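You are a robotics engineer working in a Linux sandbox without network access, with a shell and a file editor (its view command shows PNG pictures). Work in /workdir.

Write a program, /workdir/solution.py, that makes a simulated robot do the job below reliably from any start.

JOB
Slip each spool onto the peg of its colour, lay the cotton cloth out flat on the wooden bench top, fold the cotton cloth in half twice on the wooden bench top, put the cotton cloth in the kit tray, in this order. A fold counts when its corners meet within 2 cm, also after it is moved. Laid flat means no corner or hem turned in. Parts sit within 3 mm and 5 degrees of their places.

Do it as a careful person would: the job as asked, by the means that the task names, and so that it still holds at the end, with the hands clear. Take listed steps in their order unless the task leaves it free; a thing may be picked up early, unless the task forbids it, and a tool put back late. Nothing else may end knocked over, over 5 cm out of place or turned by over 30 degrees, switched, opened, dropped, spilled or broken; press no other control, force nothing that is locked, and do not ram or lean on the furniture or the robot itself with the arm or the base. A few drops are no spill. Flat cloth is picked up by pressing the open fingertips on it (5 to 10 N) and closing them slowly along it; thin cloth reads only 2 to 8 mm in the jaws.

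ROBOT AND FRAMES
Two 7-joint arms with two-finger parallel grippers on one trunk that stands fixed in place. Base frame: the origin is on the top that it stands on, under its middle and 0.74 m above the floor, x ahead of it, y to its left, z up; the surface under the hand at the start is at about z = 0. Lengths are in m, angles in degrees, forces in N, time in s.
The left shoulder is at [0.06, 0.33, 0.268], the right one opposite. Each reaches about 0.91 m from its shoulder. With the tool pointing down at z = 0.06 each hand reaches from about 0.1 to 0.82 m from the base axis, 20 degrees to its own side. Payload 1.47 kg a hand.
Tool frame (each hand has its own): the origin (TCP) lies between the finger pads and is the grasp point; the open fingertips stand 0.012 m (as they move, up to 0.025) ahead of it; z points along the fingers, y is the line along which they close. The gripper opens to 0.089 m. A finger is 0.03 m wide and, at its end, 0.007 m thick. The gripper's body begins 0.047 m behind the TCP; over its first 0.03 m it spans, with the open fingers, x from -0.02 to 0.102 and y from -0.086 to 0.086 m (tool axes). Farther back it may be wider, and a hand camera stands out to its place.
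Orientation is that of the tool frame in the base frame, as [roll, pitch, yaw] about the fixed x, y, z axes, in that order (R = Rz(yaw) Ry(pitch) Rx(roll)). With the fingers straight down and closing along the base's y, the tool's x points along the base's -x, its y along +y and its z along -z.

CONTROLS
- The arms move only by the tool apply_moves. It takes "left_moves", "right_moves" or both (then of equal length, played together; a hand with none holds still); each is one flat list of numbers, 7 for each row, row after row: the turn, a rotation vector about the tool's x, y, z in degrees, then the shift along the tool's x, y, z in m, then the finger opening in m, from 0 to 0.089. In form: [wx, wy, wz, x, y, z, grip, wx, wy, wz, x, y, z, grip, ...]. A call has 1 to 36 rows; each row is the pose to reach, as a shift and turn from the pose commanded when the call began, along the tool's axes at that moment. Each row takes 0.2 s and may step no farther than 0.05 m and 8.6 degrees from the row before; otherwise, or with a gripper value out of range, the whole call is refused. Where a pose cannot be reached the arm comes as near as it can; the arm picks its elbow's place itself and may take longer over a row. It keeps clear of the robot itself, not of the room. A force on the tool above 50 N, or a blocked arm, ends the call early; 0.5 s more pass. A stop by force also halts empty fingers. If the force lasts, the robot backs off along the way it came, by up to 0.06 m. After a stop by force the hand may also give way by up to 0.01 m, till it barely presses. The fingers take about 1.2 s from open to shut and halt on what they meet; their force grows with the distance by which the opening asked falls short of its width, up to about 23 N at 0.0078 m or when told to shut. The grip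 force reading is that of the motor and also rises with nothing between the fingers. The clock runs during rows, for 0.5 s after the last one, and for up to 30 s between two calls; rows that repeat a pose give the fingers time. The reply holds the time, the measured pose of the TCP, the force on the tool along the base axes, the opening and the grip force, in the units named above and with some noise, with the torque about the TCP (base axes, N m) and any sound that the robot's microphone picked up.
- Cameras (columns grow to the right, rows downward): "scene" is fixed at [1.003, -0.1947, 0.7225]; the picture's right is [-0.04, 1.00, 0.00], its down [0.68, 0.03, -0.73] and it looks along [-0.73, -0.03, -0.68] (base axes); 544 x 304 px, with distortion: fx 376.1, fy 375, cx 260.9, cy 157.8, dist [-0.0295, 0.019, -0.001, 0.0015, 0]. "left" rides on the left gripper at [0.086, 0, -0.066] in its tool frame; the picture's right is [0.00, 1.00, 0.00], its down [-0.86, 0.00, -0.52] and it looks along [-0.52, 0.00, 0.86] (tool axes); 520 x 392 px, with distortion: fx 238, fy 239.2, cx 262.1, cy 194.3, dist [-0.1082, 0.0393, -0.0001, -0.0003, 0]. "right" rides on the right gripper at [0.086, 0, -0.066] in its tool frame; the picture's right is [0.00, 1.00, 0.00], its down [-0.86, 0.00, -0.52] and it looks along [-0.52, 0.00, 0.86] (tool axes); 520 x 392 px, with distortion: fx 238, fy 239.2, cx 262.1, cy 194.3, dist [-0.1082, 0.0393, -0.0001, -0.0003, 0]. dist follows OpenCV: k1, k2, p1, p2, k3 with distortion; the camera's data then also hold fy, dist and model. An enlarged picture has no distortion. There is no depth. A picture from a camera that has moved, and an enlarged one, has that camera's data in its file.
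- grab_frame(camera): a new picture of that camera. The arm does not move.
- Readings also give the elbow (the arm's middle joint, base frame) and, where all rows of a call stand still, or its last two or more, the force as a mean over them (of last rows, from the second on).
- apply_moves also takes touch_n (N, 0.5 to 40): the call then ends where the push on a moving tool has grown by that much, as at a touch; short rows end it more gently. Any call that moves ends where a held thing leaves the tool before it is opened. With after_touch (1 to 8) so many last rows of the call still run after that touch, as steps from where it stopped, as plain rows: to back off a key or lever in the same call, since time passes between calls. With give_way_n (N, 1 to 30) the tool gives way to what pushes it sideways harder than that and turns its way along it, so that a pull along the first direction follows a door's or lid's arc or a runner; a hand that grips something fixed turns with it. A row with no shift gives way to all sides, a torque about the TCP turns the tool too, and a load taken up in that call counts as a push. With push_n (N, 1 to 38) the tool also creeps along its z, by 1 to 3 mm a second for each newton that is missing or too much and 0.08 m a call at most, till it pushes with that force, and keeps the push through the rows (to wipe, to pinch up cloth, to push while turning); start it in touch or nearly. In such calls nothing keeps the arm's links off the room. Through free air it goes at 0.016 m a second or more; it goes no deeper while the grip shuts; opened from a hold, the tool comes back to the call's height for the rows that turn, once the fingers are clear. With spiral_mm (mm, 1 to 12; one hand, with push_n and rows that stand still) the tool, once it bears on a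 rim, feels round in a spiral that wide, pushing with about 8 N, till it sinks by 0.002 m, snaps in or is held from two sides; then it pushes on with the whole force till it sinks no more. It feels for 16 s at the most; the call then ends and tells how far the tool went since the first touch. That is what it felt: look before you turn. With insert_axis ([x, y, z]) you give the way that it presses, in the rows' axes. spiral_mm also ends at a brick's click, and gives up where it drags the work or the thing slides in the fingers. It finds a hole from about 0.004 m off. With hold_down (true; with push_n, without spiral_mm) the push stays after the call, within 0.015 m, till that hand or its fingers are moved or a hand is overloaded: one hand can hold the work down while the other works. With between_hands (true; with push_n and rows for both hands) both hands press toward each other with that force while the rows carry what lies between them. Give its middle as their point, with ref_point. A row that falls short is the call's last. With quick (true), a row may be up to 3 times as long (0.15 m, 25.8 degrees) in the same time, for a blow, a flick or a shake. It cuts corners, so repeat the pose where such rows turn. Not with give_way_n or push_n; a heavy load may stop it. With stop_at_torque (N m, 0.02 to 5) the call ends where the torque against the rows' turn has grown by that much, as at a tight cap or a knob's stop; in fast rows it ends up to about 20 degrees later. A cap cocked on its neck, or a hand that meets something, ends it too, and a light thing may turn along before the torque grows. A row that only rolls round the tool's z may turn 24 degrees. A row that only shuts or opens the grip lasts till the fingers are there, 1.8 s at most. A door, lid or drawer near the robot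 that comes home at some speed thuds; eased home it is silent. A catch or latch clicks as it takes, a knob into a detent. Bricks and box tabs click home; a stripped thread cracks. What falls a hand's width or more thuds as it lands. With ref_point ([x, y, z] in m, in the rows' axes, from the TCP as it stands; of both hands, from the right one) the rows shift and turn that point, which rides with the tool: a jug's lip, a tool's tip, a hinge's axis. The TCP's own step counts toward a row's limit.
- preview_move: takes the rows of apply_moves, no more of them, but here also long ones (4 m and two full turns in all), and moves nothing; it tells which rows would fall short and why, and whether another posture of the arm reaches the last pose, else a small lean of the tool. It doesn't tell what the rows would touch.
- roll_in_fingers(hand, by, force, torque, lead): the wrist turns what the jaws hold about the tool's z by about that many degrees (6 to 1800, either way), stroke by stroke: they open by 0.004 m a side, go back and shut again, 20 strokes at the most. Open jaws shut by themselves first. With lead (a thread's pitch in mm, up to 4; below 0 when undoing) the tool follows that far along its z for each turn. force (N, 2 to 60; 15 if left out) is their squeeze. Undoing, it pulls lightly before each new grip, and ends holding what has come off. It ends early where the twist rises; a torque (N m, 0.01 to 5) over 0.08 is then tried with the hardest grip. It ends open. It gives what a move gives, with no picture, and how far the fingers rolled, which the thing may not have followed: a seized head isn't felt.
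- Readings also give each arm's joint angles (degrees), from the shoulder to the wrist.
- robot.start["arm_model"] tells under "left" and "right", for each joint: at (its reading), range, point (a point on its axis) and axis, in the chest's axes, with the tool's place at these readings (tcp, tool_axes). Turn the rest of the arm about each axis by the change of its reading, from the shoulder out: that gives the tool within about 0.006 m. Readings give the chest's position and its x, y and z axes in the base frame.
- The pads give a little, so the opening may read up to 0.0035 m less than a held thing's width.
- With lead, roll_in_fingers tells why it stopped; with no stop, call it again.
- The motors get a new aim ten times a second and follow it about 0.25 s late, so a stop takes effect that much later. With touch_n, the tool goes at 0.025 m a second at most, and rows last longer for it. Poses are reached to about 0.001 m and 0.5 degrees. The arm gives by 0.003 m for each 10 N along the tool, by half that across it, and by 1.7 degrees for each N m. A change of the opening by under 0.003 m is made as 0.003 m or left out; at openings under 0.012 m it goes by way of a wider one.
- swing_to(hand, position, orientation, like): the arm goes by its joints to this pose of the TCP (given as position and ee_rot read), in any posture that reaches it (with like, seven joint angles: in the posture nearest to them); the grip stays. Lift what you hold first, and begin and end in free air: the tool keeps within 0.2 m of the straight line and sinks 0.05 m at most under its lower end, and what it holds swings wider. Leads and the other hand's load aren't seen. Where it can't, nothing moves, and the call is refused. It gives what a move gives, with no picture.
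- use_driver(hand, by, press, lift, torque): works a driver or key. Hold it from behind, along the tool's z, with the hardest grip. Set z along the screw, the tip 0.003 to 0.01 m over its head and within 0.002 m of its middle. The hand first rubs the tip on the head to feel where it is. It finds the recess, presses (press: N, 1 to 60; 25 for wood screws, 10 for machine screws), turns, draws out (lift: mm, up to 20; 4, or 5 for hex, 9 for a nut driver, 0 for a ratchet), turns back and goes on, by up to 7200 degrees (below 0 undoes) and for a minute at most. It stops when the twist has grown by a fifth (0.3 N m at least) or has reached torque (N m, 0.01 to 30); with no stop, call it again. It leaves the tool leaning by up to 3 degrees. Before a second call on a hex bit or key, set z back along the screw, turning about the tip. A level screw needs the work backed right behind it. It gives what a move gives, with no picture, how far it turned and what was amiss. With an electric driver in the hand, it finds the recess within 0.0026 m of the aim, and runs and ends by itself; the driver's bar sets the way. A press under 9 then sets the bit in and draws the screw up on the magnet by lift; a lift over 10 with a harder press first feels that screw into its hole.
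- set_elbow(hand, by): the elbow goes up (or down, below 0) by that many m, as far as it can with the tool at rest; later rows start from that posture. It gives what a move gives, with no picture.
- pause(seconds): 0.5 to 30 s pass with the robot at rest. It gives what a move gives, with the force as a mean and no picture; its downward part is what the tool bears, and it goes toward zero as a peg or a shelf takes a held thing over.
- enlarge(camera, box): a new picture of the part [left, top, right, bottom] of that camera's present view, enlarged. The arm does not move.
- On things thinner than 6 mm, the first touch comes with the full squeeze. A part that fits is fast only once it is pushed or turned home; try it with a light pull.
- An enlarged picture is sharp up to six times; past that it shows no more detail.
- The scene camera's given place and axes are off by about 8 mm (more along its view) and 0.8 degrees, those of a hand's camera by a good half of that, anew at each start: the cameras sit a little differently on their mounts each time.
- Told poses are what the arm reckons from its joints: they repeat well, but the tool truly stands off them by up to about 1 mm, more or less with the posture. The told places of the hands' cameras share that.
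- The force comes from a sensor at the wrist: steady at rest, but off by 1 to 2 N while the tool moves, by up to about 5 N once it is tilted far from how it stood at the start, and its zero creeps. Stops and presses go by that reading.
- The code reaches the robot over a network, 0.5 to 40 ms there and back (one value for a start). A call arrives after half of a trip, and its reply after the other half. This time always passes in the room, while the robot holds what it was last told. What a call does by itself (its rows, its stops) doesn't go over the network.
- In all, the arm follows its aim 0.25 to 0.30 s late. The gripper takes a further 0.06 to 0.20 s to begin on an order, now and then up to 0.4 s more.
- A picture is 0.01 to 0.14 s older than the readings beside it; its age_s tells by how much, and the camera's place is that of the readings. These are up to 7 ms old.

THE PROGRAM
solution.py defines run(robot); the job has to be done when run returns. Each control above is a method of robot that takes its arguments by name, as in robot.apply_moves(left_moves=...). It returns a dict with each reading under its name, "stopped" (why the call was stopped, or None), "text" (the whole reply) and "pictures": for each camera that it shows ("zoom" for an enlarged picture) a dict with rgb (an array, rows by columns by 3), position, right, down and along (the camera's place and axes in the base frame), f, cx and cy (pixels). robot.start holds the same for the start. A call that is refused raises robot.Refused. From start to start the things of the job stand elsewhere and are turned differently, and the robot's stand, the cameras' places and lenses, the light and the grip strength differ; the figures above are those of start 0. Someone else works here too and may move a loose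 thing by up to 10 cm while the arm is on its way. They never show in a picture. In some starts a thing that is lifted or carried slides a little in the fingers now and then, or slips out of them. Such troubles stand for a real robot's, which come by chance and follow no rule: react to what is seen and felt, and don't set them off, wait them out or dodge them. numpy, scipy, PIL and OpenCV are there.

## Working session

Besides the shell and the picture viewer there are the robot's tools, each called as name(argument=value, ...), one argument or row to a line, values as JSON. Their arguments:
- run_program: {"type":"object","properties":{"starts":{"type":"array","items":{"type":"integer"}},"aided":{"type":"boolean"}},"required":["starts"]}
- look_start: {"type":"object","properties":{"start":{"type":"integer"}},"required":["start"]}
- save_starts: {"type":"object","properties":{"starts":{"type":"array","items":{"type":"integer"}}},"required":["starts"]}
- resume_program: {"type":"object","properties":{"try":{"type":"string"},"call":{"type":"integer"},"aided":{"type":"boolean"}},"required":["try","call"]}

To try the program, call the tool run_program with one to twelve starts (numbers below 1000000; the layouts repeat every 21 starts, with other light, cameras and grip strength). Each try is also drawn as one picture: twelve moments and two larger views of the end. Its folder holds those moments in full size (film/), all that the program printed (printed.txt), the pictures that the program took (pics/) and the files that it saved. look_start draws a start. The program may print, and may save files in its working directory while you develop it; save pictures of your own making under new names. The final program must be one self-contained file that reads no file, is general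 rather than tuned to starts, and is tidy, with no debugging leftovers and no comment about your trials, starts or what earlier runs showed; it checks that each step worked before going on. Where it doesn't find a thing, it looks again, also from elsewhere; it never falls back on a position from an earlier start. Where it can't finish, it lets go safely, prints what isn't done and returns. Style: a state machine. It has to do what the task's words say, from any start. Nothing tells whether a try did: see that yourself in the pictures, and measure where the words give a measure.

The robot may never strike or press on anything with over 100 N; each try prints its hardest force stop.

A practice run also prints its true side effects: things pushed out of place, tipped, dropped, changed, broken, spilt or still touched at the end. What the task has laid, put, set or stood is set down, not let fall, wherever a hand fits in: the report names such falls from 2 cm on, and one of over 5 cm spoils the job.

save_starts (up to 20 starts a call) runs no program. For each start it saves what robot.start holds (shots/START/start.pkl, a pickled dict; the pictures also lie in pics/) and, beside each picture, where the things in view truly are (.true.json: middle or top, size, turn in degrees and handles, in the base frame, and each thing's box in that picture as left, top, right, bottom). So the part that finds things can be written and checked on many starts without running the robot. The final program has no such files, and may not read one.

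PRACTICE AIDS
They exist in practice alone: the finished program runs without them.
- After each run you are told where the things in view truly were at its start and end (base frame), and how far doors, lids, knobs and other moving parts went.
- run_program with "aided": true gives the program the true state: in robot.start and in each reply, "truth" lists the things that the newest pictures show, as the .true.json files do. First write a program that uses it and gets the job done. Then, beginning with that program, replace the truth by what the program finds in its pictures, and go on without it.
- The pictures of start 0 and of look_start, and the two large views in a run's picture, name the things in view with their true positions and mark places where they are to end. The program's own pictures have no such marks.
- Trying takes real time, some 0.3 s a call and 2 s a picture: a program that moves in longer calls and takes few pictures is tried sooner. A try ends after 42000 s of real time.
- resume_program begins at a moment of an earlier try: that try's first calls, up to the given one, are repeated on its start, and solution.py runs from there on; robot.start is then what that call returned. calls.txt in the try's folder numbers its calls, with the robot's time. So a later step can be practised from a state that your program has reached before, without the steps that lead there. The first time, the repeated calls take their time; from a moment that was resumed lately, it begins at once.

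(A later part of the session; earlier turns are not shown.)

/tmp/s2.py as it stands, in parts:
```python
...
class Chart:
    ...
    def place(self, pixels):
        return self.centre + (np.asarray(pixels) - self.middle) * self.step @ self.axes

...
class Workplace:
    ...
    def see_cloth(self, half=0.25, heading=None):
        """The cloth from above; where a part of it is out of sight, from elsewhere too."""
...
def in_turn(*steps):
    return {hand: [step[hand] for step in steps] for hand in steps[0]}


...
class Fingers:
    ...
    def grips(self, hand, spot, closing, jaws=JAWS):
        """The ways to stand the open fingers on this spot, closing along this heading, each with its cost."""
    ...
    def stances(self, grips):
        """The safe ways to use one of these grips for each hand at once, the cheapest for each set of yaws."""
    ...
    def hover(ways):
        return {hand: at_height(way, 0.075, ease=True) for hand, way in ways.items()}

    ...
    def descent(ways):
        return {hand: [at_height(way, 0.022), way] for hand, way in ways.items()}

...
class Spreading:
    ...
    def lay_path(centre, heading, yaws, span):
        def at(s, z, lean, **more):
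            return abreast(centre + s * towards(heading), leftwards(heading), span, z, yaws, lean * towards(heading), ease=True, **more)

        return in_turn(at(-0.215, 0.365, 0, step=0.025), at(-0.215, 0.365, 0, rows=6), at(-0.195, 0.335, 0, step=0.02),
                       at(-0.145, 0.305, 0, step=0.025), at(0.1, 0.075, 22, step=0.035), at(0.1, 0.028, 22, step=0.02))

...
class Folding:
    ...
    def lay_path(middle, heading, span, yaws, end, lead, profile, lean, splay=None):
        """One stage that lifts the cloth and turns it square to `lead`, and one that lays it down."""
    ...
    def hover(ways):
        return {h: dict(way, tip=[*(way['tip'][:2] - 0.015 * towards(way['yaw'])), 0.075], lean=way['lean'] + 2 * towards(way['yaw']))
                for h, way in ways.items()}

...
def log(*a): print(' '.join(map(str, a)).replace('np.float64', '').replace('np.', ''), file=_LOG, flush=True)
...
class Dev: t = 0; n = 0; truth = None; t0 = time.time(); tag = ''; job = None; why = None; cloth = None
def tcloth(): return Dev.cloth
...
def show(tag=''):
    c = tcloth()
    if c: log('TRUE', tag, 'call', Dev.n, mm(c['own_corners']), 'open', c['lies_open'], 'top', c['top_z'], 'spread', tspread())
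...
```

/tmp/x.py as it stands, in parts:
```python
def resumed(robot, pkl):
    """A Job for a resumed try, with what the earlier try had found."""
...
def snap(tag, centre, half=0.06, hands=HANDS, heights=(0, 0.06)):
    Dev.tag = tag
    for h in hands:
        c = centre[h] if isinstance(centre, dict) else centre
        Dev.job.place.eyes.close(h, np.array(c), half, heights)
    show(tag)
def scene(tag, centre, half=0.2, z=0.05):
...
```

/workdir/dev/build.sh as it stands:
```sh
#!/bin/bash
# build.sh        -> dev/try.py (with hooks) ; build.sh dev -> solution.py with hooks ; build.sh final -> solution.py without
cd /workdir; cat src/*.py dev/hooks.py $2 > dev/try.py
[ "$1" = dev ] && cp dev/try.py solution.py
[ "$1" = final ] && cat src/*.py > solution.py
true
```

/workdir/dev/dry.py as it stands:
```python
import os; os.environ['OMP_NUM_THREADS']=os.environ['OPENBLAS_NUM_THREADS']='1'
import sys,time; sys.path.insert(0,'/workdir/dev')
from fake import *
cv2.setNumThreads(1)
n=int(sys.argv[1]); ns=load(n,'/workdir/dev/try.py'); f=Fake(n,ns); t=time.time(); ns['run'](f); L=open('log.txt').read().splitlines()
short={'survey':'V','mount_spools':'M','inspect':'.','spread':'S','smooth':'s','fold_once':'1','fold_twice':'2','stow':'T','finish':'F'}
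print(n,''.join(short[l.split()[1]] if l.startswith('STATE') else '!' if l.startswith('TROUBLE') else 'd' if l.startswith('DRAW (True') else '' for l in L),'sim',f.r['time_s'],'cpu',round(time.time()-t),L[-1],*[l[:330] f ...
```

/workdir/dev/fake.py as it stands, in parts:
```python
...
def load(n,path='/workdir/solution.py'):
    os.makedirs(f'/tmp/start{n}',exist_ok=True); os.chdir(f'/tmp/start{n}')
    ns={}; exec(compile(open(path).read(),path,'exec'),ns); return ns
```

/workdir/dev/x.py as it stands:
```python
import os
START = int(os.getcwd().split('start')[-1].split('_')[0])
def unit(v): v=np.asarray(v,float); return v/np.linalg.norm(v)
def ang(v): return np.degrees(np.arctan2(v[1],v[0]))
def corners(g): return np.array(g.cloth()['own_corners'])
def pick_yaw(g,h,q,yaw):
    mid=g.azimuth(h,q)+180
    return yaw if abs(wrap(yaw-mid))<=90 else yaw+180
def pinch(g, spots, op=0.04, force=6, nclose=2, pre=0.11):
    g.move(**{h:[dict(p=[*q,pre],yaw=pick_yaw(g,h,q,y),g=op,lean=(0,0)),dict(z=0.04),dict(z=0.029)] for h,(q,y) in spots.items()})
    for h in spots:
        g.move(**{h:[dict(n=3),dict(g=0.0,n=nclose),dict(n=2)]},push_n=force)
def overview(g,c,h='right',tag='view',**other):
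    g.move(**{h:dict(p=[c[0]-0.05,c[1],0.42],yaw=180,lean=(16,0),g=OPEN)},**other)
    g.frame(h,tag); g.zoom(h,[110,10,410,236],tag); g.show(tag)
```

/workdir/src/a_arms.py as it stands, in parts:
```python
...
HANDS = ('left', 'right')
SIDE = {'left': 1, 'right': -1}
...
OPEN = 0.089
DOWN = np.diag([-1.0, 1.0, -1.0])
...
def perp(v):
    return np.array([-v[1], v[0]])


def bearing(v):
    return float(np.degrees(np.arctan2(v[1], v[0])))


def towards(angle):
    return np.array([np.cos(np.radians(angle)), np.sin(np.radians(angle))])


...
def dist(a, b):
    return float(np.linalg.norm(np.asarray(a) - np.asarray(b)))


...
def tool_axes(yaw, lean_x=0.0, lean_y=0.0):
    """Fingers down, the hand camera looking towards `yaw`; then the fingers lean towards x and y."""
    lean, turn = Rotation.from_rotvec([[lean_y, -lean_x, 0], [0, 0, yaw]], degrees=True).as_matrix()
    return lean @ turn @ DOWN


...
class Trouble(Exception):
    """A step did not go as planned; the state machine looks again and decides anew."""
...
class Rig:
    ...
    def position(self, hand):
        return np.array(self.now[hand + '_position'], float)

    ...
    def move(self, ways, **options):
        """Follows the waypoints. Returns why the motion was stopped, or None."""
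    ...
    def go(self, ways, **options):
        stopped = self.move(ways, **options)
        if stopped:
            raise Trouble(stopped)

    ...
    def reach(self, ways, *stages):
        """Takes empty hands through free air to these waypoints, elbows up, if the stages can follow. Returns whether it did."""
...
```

```bash
cd /workdir; cat > dev/e22.py <<'E'


def attitude(rot):
    lean = unit(rot[:2, 2]) * np.degrees(np.arccos(np.clip(-rot[2, 2], -1, 1)))
    return dict(yaw=bearing((DOWN @ tool_axes(0, *lean).T @ rot @ DOWN)[:, 0]), lean=lean)
def traced(q, heading, sign=-1, tilt=50, lam=15, out=15, skew=30, roll=175, back=30, beta=25, h=0.07, width=0.178, length=0.355, d=0.024, u0=0.017):
    s = towards(heading); a = sign * perp(s)
    def at(u, v, z): return [*(q + u * s + v * a), z]
    def crease(u, v, z, turned=0.0, lam=lam, out=out, grip=0.0, **more):
        return dict(tip=at(u, v, z), yaw=heading + 180 - sign * (skew + turned * (roll - skew)), lean=lam * a - out * s, grip=grip, **more)
    def blade(u, v, z, grip, tilt=tilt, beta=0, **more):
        rot = Rotation.from_rotvec([*(beta * perp(a)), 0], degrees=True).as_matrix() @ tool_axes(bearing(-a), *(tilt * s))
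        low = -np.sign(rot[2, 1]) * rot[:, 1] * grip / 2
        return dict(tip=np.add(at(u, v, z), [*-low[:2], 0]), grip=grip, **attitude(rot), **more)
    def pair(l, r): return dict(left=l, right=r)
    v0, v1 = 0.02, width - 0.019
    up = crease(u0 + 0.024, v0 + 0.022, h, step=0.015); vin = v0 + 0.022 + 0.005
    S = dict(start=pair(crease(u0, v0, 0.07, lam=0, grip=0.04), blade(-0.07, vin + 0.05, 0.04, OPEN, beta=beta)),
             down={'left': [crease(u0, v0, 0.03, lam=0, grip=0.04), crease(u0, v0, 0.004, lam=0, grip=0.04, step=0.012)]},
             lift=in_turn(pair(up, blade(-0.03, vin + 0.01, 0.01, OPEN, beta=beta))),
             enter={'right': [blade(-0.01, vin, 0.002, OPEN, beta=beta, step=0.012), blade(d + 0.022, vin, 0.002, OPEN, beta=beta, step=0.012)]},
             plough1=in_turn(pair(crease(u0 + 0.015, v0 + 0.012, 0.055), blade(d + 0.012, vin + 0.045, 0.002, OPEN, step=0.01))),
             plough2=in_turn(pair(crease(u0 + 0.003, v0 + 0.002, 0.028), blade(d + 0.002, v1 - 0.03, 0.003, 0.05, step=0.008)), pair(crease(u0 + 0.003, v0 + 0.002, 0.028), blade(d, v1, 0.003, 0.03, step=0.008))),
             close={'right': [dict(rows=2), dict(grip=0.0)]})
    over = []
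    for k in np.linspace(0, 1, 9):
        z = np.interp(abs(k - 0.5), [0, 0.125, 0.5], [0.125, 0.115, 0.02 if k < 0.5 else 0.008])
        over.append(pair(crease(u0 + 0.004 + (length - 2 * u0 - 0.007) * k, v0 + 0.005, z, np.clip((k - 0.1) / 0.8, 0, 1), out=out * (1 - k), step=0.02),
                         blade(d + 0.004 + (length - 2 * d - 0.007) * k, v1, z, 0.0, tilt - (tilt + back) * k + 1e-3, step=0.02)))
    S['over1'], S['over2'] = in_turn(*over[:5]), in_turn(*over[5:])
    S['off'] = in_turn(pair(dict(grip=0.02, rows=2), dict(grip=0.018)), pair(dict(by=[*(-0.035 * a), 0.008], rows=3), dict(by=[*(0.035 * s), 0.012])), pair(dict(z=0.11, ease=True), dict(z=0.11, lean=-10 * s)))
    return S, at
def fold1(job, corners, q, heading, sign=-1):
    rig, fingers, F = job.rig, job.fingers, job.folding
    s = towards(heading); a = sign * perp(s); lead = bearing(-a)
    middles = (corners + np.roll(corners, 1, axis=0)) / 2
    right, left = sorted(max((middles[::2], middles[1::2]), key=lambda e: abs(e[0][1] - e[1][1])), key=lambda e: e[1])
    across, middle, span = unit(left - right), (left + right) / 2, dist(left, right) - 0.032
    hd = bearing(across); end = q + 0.1775 * s + 0.02 * a
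    for ways in fingers.stances({h: fingers.grips(h, middle + SIDE[h] * across * span / 2, hd + 90, 0.045) for h in HANDS}):
        yaws = {h: ways[h]['yaw'] - hd for h in HANDS}
        carry, lay = F.lay_path(middle, hd, span - 0.003, yaws, end, lead, F.FIRST, 0)
        off = {'left': [dict(grip=0.02), dict(by=[*(-0.035 * a), 0.008], rows=3), dict(z=0.12, ease=True)],
               'right': [dict(), dict(), dict()]}
        if rig.reach(fingers.hover(ways), fingers.descent(ways), carry, lay, off): break
    else: raise Trouble('no fold 1')
    fingers.pinch(ways, {h: -0.004 * SIDE[h] * across for h in HANDS})
    rig.go(carry); rig.go(lay); rig.move(off)
    rig.move({'right': [dict(grip=0.025, rows=3), dict(by=[0, 0, 0.03], rows=2), dict(z=0.1)]})
def run(robot):
    pkl = '/workdir/runs/027_start29/k136_inspect0_right.pkl'; fake = type(robot).__name__ == 'Fake'
    if fake:
        d = pickle.load(open(pkl, 'rb')); robot.r.update(d['r']); robot.start.update(d['r'])
    job = resumed(robot, pkl); rig = job.rig
    q, heading = np.array([0.34, -0.30]), 110
    try:
        fold1(job, np.array([[193, 121], [191, -233], [548, -240], [546, 110]]) / 1000, q, heading)
        S, at = traced(q, heading)
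        snap('ridge', at(0.02, 0.04, 0)[:2], 0.08, ['right']); scene('ridge', at(0.17, 0.09, 0)[:2], 0.22, 0)
        for out, lam, back in itertools.product((15, 22), (15, 8), (30, 15)):
            S, at = traced(q, heading, out=out, lam=lam, back=back)
            if rig.reach(S['start'], *list(S.values())[1:]): break
            log('NO', out, lam, back, Dev.why)
        else: raise Trouble('no fold 2')
        log('PLAN', out, lam, back)
        for name, stage in list(S.items())[1:]:
            rig.go(stage) if name not in ('close', 'off') else rig.move(stage)
            if name == 'down':
                standing = fake or tcloth()['top_z'] > 0.012
                rig.move({'left': [dict(rows=2), dict(grip=0.0)]}) if standing else rig.move({'left': [dict(rows=4), dict(grip=0.0)]}, push_n=6)
            if name != 'off':
                snap(name, {h: rig.position(h)[:2] for h in HANDS}, 0.07, heights=(0, 0.07) if 'over1' != name else (0.03, 0.14))
                scene(name, at(0.03, 0.09, 0)[:2] if 'over' not in name else at(0.22, 0.09, 0)[:2], 0.16)
        Dev.tag = 'done'; job.place.cloth_at = np.array(at(0.265, 0.09, 0)[:2])
        if not fake: job.place.see_cloth(0.17, heading); show('done')
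    except Trouble as e:
        log('TROUBLE', e, [f'{x.name}:{x.lineno}' for x in traceback.extract_tb(e.__traceback__)[1:]], Dev.why)
E
cat dev/resume.py dev/e22.py > /tmp/x.py; dev/build.sh dev /tmp/x.py; python3 dev/dry.py 29; cut -c1-200 /tmp/start29/log.txt
```

```text
29  sim 287.8 cpu 7   [44] t=287.8 r p=[0.3611, 0.107, 0.11] o=[-160, 3, -9] F=[-0.5, -0.3, 0.0] w=0.018 gf=0 j=[35, 26, 27, 104, -22, 61, 52]  
  [3] t=239.6 l swing p=[0.3695, 0.0995, 0.16] o=[90, 0, 0] F=[-0.2, 0.0, 0.0] w=0.0888 gf=0.0 j=[37, -11, 0, 140, 0, 50, -53]  
  [4] t=243.1 r swing p=[0.3695, -0.2205, 0.16] o=[-90, 0, 0] F=[-0.5, -0.3, 0.0] w=0.0888 gf=0.0 j=[19, -23, 0, 151, 0, 52, -71]  
  [5] t=244.0 l p=[0.3695, 0.0995, 0.0987] o=[90, 0, 0] F=[-0.2, 0.0, 0.0] w=0.045 gf=0 j=[37, -3, 0, 145, 0, 39, -53]  
  [5] t=244.0 r p=[0.3695, -0.2205, 0.0987] o=[-90, 0, 0] F=[-0.5, -0.3, 0.0] w=0.045 gf=0 j=[19, -14, 0, 156, 0, 39, -71]  
  [6] t=245.1 l p=[0.3695, 0.0995, 0.0317] o=[90, 0, 0] F=[-0.2, 0.0, 0.0] w=0.045 gf=0 j=[37, 7, 0, 147, 0, 26, -53]  
  [6] t=245.1 r p=[0.3695, -0.2205, 0.0317] o=[-90, 0, 0] F=[-0.5, -0.3, 0.0] w=0.045 gf=0 j=[19, -1, 0, 158, 0, 23, -71]  
  [7] t=246.8 l p=[0.3695, 0.0995, 0.0317] o=[90, 0, 0] F=[-0.2, 0.0, 0.0] w=0.004 gf=22 j=[37, 7, 0, 147, 0, 26, -53] push_n=7 
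  [7] t=246.8 r p=[0.3695, -0.2205, 0.0317] o=[-90, 0, 0] F=[-0.5, -0.3, 0.0] w=0.004 gf=22 j=[19, -1, 0, 158, 0, 23, -71] push_n=7 
  [8] t=247.7 l p=[0.3695, 0.0995, 0.0457] o=[90, 0, 0] F=[-0.2, 0.0, 0.0] w=0.004 gf=22 j=[37, 5, 0, 146, 0, 29, -53]  
  [8] t=247.7 r p=[0.3695, -0.2205, 0.0457] o=[-90, 0, 0] F=[-0.5, -0.3, 0.0] w=0.004 gf=22 j=[19, -4, 0, 158, 0, 27, -71]  
PINCH ({'left': ([370, 99], 90, [0.0, 0.0]), 'right': ([370, -220], 270, [-0.0, -0.0])}, [(0.004, 22), (0.004, 22)])
  [9] t=251.0 l p=[0.4647, 0.103, 0.21] o=[110, 0, 0] F=[-0.2, 0.0, 0.0] w=0.004 gf=22 j=[32, 0, -2, 120, 0, 60, -41]  
  [9] t=251.0 r p=[0.5731, -0.1949, 0.21] o=[-70, 0, 0] F=[-0.5, -0.3, 0.0] w=0.004 gf=22 j=[19, 12, -5, 105, 1, 63, -96]  
  [10] t=255.7 l p=[0.2439, 0.0226, 0.028] o=[110, 0, 0] F=[-0.2, 0.0, 0.0] w=0.004 gf=22 j=[45, 4, 13, 152, -2, 24, -9]  
  [10] t=255.7 r p=[0.3523, -0.2753, 0.028] o=[-70, 0, 0] F=[-0.5, -0.3, 0.0] w=0.004 gf=22 j=[17, -6, -7, 164, -2, 22, -98]  
  [11] t=257.4 l p=[0.211, 0.0106, 0.12] o=[110, 0, 0] F=[-0.2, 0.0, 0.0] w=0.02 gf=0 j=[48, -13, 17, 150, 5, 43, -9]  
  [11] t=257.4 r p=[0.3523, -0.2753, 0.028] o=[-70, 0, 0] F=[-0.5, -0.3, 0.0] w=0.004 gf=22 j=[17, -6, -7, 164, -2, 22, -98]  
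  [12] t=259.1 r p=[0.3523, -0.2753, 0.1] o=[-70, 0, 0] F=[-0.5, -0.3, 0.0] w=0.025 gf=0 j=[17, -21, -7, 161, -4, 40, -97]  
  [14] t=259.8 l p=[0.211, 0.0106, 0.16] o=[110, 0, 0] F=[-0.2, 0.0, 0.0] w=0.02 gf=0 j=[49, -18, 16, 146, 6, 51, -10]  
  [15] t=260.7 r p=[0.3523, -0.2753, 0.16] o=[-70, -2, 0] F=[-0.5, -0.3, 0.0] w=0.025 gf=0 j=[17, -28, -6, 155, -3, 55, -97]  
  [16] t=264.2 r swing p=[0.4651, -0.3083, 0.16] o=[-172, -35, 42] F=[-0.5, -0.3, 0.0] w=0.025 gf=0 j=[-15, 27, 0, 101, 29, 99, -31]  
  [17] t=267.7 l swing p=[0.3508, -0.2713, 0.16] o=[-40, 5, -14] F=[-0.2, 0.0, 0.0] w=0.02 gf=0 j=[64, 32, 0, 90, 2, 44, -158]  
  [18] t=268.6 l p=[0.3508, -0.2713, 0.0994] o=[-40, 5, -14] F=[-0.2, 0.0, 0.0] w=0.04 gf=0 j=[64, 36, 0, 93, 3, 36, -158]  
  [18] t=268.6 r p=[0.4651, -0.3083, 0.0871] o=[-172, -35, 42] F=[-0.5, -0.3, 0.0] w=0.089 gf=0 j=[-14, 34, 0, 103, 29, 92, -35]  
PLAN 15 15 30
  [19] t=269.9 l p=[0.3508, -0.2713, 0.0334] o=[-40, 5, -14] F=[-0.2, 0.0, 0.0] w=0.04 gf=0 j=[64, 43, 0, 93, 3, 29, -158]  
  [20] t=271.0 l p=[0.3508, -0.2713, 0.0334] o=[-40, 5, -14] F=[-0.2, 0.0, 0.0] w=0.004 gf=22 j=[64, 43, 0, 93, 3, 29, -158]  
  [23] t=272.5 l p=[0.3574, -0.2434, 0.0976] o=[-40, 19, -9] F=[-0.2, 0.0, 0.0] w=0.004 gf=22 j=[78, 33, -15, 100, -11, 32, -144]  
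  [23] t=272.5 r p=[0.4138, -0.2844, 0.0571] o=[-172, -35, 42] F=[-0.5, -0.3, 0.0] w=0.089 gf=0 j=[-13, 29, 0, 117, 30, 83, -38]  
  [26] t=274.4 r p=[0.3784, -0.2164, 0.0491] o=[-172, -35, 42] F=[-0.5, -0.3, 0.0] w=0.089 gf=0 j=[-8, 24, 4, 127, 36, 75, -37]  
  [29] t=275.7 l p=[0.3511, -0.2552, 0.0826] o=[-40, 19, -9] F=[-0.2, 0.0, 0.0] w=0.004 gf=22 j=[79, 36, -15, 98, -11, 31, -143]  
  [29] t=275.7 r p=[0.4075, -0.2165, 0.0484] o=[-160, -17, 47] F=[-0.5, -0.3, 0.0] w=0.089 gf=0 j=[-12, 19, 7, 135, 48, 63, -62]  
  [32] t=278.6 l p=[0.3458, -0.2699, 0.0556] o=[-40, 19, -9] F=[-0.2, 0.0, 0.0] w=0.004 gf=22 j=[79, 41, -14, 95, -11, 30, -141]  
  [32] t=278.6 r p=[0.4843, -0.2316, 0.0348] o=[-160, -17, 47] F=[-0.5, -0.3, 0.0] w=0.03 gf=0 j=[-12, 31, 6, 118, 45, 67, -58]  
  [35] t=279.7 r p=[0.4843, -0.2316, 0.0348] o=[-160, -17, 47] F=[-0.5, -0.3, 0.0] w=0.004 gf=22 j=[-12, 31, 6, 118, 45, 67, -58]  
  [38] t=282.8 l p=[0.2956, -0.1234, 0.1522] o=[32, 17, -2] F=[-0.2, 0.0, 0.0] w=0.004 gf=22 j=[100, 9, -33, 124, -14, 41, -70]  
  [38] t=282.8 r p=[0.43, -0.0824, 0.1502] o=[-160, -3, 9] F=[-0.5, -0.3, 0.0] w=0.004 gf=22 j=[12, 0, 18, 131, 13, 48, 1]  
  [41] t=285.7 l p=[0.243, 0.0212, 0.0335] o=[105, 14, 5] F=[-0.2, 0.0, 0.0] w=0.004 gf=22 j=[104, 4, -40, 152, -29, 26, 15]  
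  [41] t=285.7 r p=[0.373, 0.0741, 0.0322] o=[-160, 10, -28] F=[-0.5, -0.3, 0.0] w=0.004 gf=22 j=[46, 40, 19, 96, -35, 72, 62]  
  [44] t=287.8 l p=[0.2101, 0.0092, 0.11] o=[105, 14, 5] F=[-0.2, 0.0, 0.0] w=0.02 gf=0 j=[108, -12, -36, 149, -32, 46, 21]  
  [44] t=287.8 r p=[0.3611, 0.107, 0.11] o=[-160, 3, -9] F=[-0.5, -0.3, 0.0] w=0.018 gf=0 j=[35, 26, 27, 104, -22, 61, 52]  
```

```bash
cd /workdir; ls; cat dev/e22.py
```

```text
dev
pics
runs
shots
solution.py
src
src_027
start0


def attitude(rot):
    lean = unit(rot[:2, 2]) * np.degrees(np.arccos(np.clip(-rot[2, 2], -1, 1)))
    return dict(yaw=bearing((DOWN @ tool_axes(0, *lean).T @ rot @ DOWN)[:, 0]), lean=lean)
def traced(q, heading, sign=-1, tilt=50, lam=15, out=15, skew=30, roll=175, back=30, beta=25, h=0.07, width=0.178, length=0.355, d=0.024, u0=0.017):
    s = towards(heading); a = sign * perp(s)
    def at(u, v, z): return [*(q + u * s + v * a), z]
    def crease(u, v, z, turned=0.0, lam=lam, out=out, grip=0.0, **more):
        return dict(tip=at(u, v, z), yaw=heading + 180 - sign * (skew + turned * (roll - skew)), lean=lam * a - out * s, grip=grip, **more)
    def blade(u, v, z, grip, tilt=tilt, beta=0, **more):
        rot = Rotation.from_rotvec([*(beta * perp(a)), 0], degrees=True).as_matrix() @ tool_axes(bearing(-a), *(tilt * s))
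        low = -np.sign(rot[2, 1]) * rot[:, 1] * grip / 2
        return dict(tip=np.add(at(u, v, z), [*-low[:2], 0]), grip=grip, **attitude(rot), **more)
    def pair(l, r): return dict(left=l, right=r)
    v0, v1 = 0.02, width - 0.019
    up = crease(u0 + 0.024, v0 + 0.022, h, step=0.015); vin = v0 + 0.022 + 0.005
    S = dict(start=pair(crease(u0, v0, 0.07, lam=0, grip=0.04), blade(-0.07, vin + 0.05, 0.04, OPEN, beta=beta)),
             down={'left': [crease(u0, v0, 0.03, lam=0, grip=0.04), crease(u0, v0, 0.004, lam=0, grip=0.04, step=0.012)]},
             lift=in_turn(pair(up, blade(-0.03, vin + 0.01, 0.01, OPEN, beta=beta))),
             enter={'right': [blade(-0.01, vin, 0.002, OPEN, beta=beta, step=0.012), blade(d + 0.022, vin, 0.002, OPEN, beta=beta, step=0.012)]},
             plough1=in_turn(pair(crease(u0 + 0.015, v0 + 0.012, 0.055), blade(d + 0.012, vin + 0.045, 0.002, OPEN, step=0.01))),
             plough2=in_turn(pair(crease(u0 + 0.003, v0 + 0.002, 0.028), blade(d + 0.002, v1 - 0.03, 0.003, 0.05, step=0.008)), pair(crease(u0 + 0.003, v0 + 0.002, 0.028), blade(d, v1, 0.003, 0.03, step=0.008))),
             close={'right': [dict(rows=2), dict(grip=0.0)]})
    over = []
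    for k in np.linspace(0, 1, 9):
        z = np.interp(abs(k - 0.5), [0, 0.125, 0.5], [0.125, 0.115, 0.02 if k < 0.5 else 0.008])
        over.append(pair(crease(u0 + 0.004 + (length - 2 * u0 - 0.007) * k, v0 + 0.005, z, np.clip((k - 0.1) / 0.8, 0, 1), out=out * (1 - k), step=0.02),
                         blade(d + 0.004 + (length - 2 * d - 0.007) * k, v1, z, 0.0, tilt - (tilt + back) * k + 1e-3, step=0.02)))
    S['over1'], S['over2'] = in_turn(*over[:5]), in_turn(*over[5:])
    S['off'] = in_turn(pair(dict(grip=0.02, rows=2), dict(grip=0.018)), pair(dict(by=[*(-0.035 * a), 0.008], rows=3), dict(by=[*(0.035 * s), 0.012])), pair(dict(z=0.11, ease=True), dict(z=0.11, lean=-10 * s)))
    return S, at
def fold1(job, corners, q, heading, sign=-1):
    rig, fingers, F = job.rig, job.fingers, job.folding
    s = towards(heading); a = sign * perp(s); lead = bearing(-a)
    middles = (corners + np.roll(corners, 1, axis=0)) / 2
    right, left = sorted(max((middles[::2], middles[1::2]), key=lambda e: abs(e[0][1] - e[1][1])), key=lambda e: e[1])
    across, middle, span = unit(left - right), (left + right) / 2, dist(left, right) - 0.032
    hd = bearing(across); end = q + 0.1775 * s + 0.02 * a
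    for ways in fingers.stances({h: fingers.grips(h, middle + SIDE[h] * across * span / 2, hd + 90, 0.045) for h in HANDS}):
        yaws = {h: ways[h]['yaw'] - hd for h in HANDS}
        carry, lay = F.lay_path(middle, hd, span - 0.003, yaws, end, lead, F.FIRST, 0)
        off = {'left': [dict(grip=0.02), dict(by=[*(-0.035 * a), 0.008], rows=3), dict(z=0.12, ease=True)],
               'right': [dict(), dict(), dict()]}
        if rig.reach(fingers.hover(ways), fingers.descent(ways), carry, lay, off): break
    else: raise Trouble('no fold 1')
    fingers.pinch(ways, {h: -0.004 * SIDE[h] * across for h in HANDS})
    rig.go(carry); rig.go(lay); rig.move(off)
    rig.move({'right': [dict(grip=0.025, rows=3), dict(by=[0, 0, 0.03], rows=2), dict(z=0.1)]})
def run(robot):
    pkl = '/workdir/runs/027_start29/k136_inspect0_right.pkl'; fake = type(robot).__name__ == 'Fake'
    if fake:
        d = pickle.load(open(pkl, 'rb')); robot.r.update(d['r']); robot.start.update(d['r'])
    job = resumed(robot, pkl); rig = job.rig
    q, heading = np.array([0.34, -0.30]), 110
    try:
        fold1(job, np.array([[193, 121], [191, -233], [548, -240], [546, 110]]) / 1000, q, heading)
        S, at = traced(q, heading)
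        snap('ridge', at(0.02, 0.04, 0)[:2], 0.08, ['right']); scene('ridge', at(0.17, 0.09, 0)[:2], 0.22, 0)
        for out, lam, back in itertools.product((15, 22), (15, 8), (30, 15)):
            S, at = traced(q, heading, out=out, lam=lam, back=back)
            if rig.reach(S['start'], *list(S.values())[1:]): break
            log('NO', out, lam, back, Dev.why)
        else: raise Trouble('no fold 2')
        log('PLAN', out, lam, back)
        for name, stage in list(S.items())[1:]:
            rig.go(stage) if name not in ('close', 'off') else rig.move(stage)
            if name == 'down':
                standing = fake or tcloth()['top_z'] > 0.012
                rig.move({'left': [dict(rows=2), dict(grip=0.0)]}) if standing else rig.move({'left': [dict(rows=4), dict(grip=0.0)]}, push_n=6)
            if name != 'off':
                snap(name, {h: rig.position(h)[:2] for h in HANDS}, 0.07, heights=(0, 0.07) if 'over1' != name else (0.03, 0.14))
                scene(name, at(0.03, 0.09, 0)[:2] if 'over' not in name else at(0.22, 0.09, 0)[:2], 0.16)
        Dev.tag = 'done'; job.place.cloth_at = np.array(at(0.265, 0.09, 0)[:2])
        if not fake: job.place.see_cloth(0.17, heading); show('done')
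    except Trouble as e:
        log('TROUBLE', e, [f'{x.name}:{x.lineno}' for x in traceback.extract_tb(e.__traceback__)[1:]], Dev.why)
```

resume_program(
  try="027_start29",
  call=136,
  aided=true,
)

```text
start 29: the program ran to its end; ended at 313 s after 60 calls; force stops 0; side effects: none; picture: runs/029_start29/film.png
truly, at the start (base frame, m): twine spool middle [0.391, 0.236, 0.027], turned 159.0 degrees; twine spool middle [0.418, 0.333, 0.027], turned 159.0 degrees; twine spool middle [0.274, 0.293, 0.027], turned 159.0 degrees; twine spool middle [0.333, 0.377, 0.027], turned 159.0 degrees; cotton cloth middle [0.264, -0.358, 0.026], its own corners [[0.221, -0.457, 0.001], [0.3, -0.385, 0.001], [0.396, -0.385, 0.001], [0.187, -0.276, 0.001]], 27% lying open; wooden bench top top [0.217, 0.18, 0.0], turned 90.0 degrees; kit tray top [0.356, 0.313, 0.006], turned -22.0 degrees; kit tray middle [0.368, 0.342, 0.025], turned -22.0 degrees
truly, at the end (base frame, m): twine spool middle [0.332, 0.492, 0.027], turned -155.0 degrees; twine spool middle [0.387, 0.469, 0.027], turned -179.0 degrees; twine spool middle [0.443, 0.448, 0.027], turned -176.0 degrees; twine spool middle [0.499, 0.425, 0.027], turned 162.0 degrees; cotton cloth middle [0.378, -0.027, 0.007], its own corners [[0.364, 0.094, 0.001], [0.493, -0.112, 0.037], [0.458, 0.107, 0.003], [0.37, 0.089, 0.002]], 36% lying open; wooden bench top top [0.217, 0.18, 0.0], turned 90.0 degrees; kit tray top [0.356, 0.312, 0.006], turned -22.0 degrees; kit tray middle [0.368, 0.341, 0.025], turned -22.0 degrees
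```

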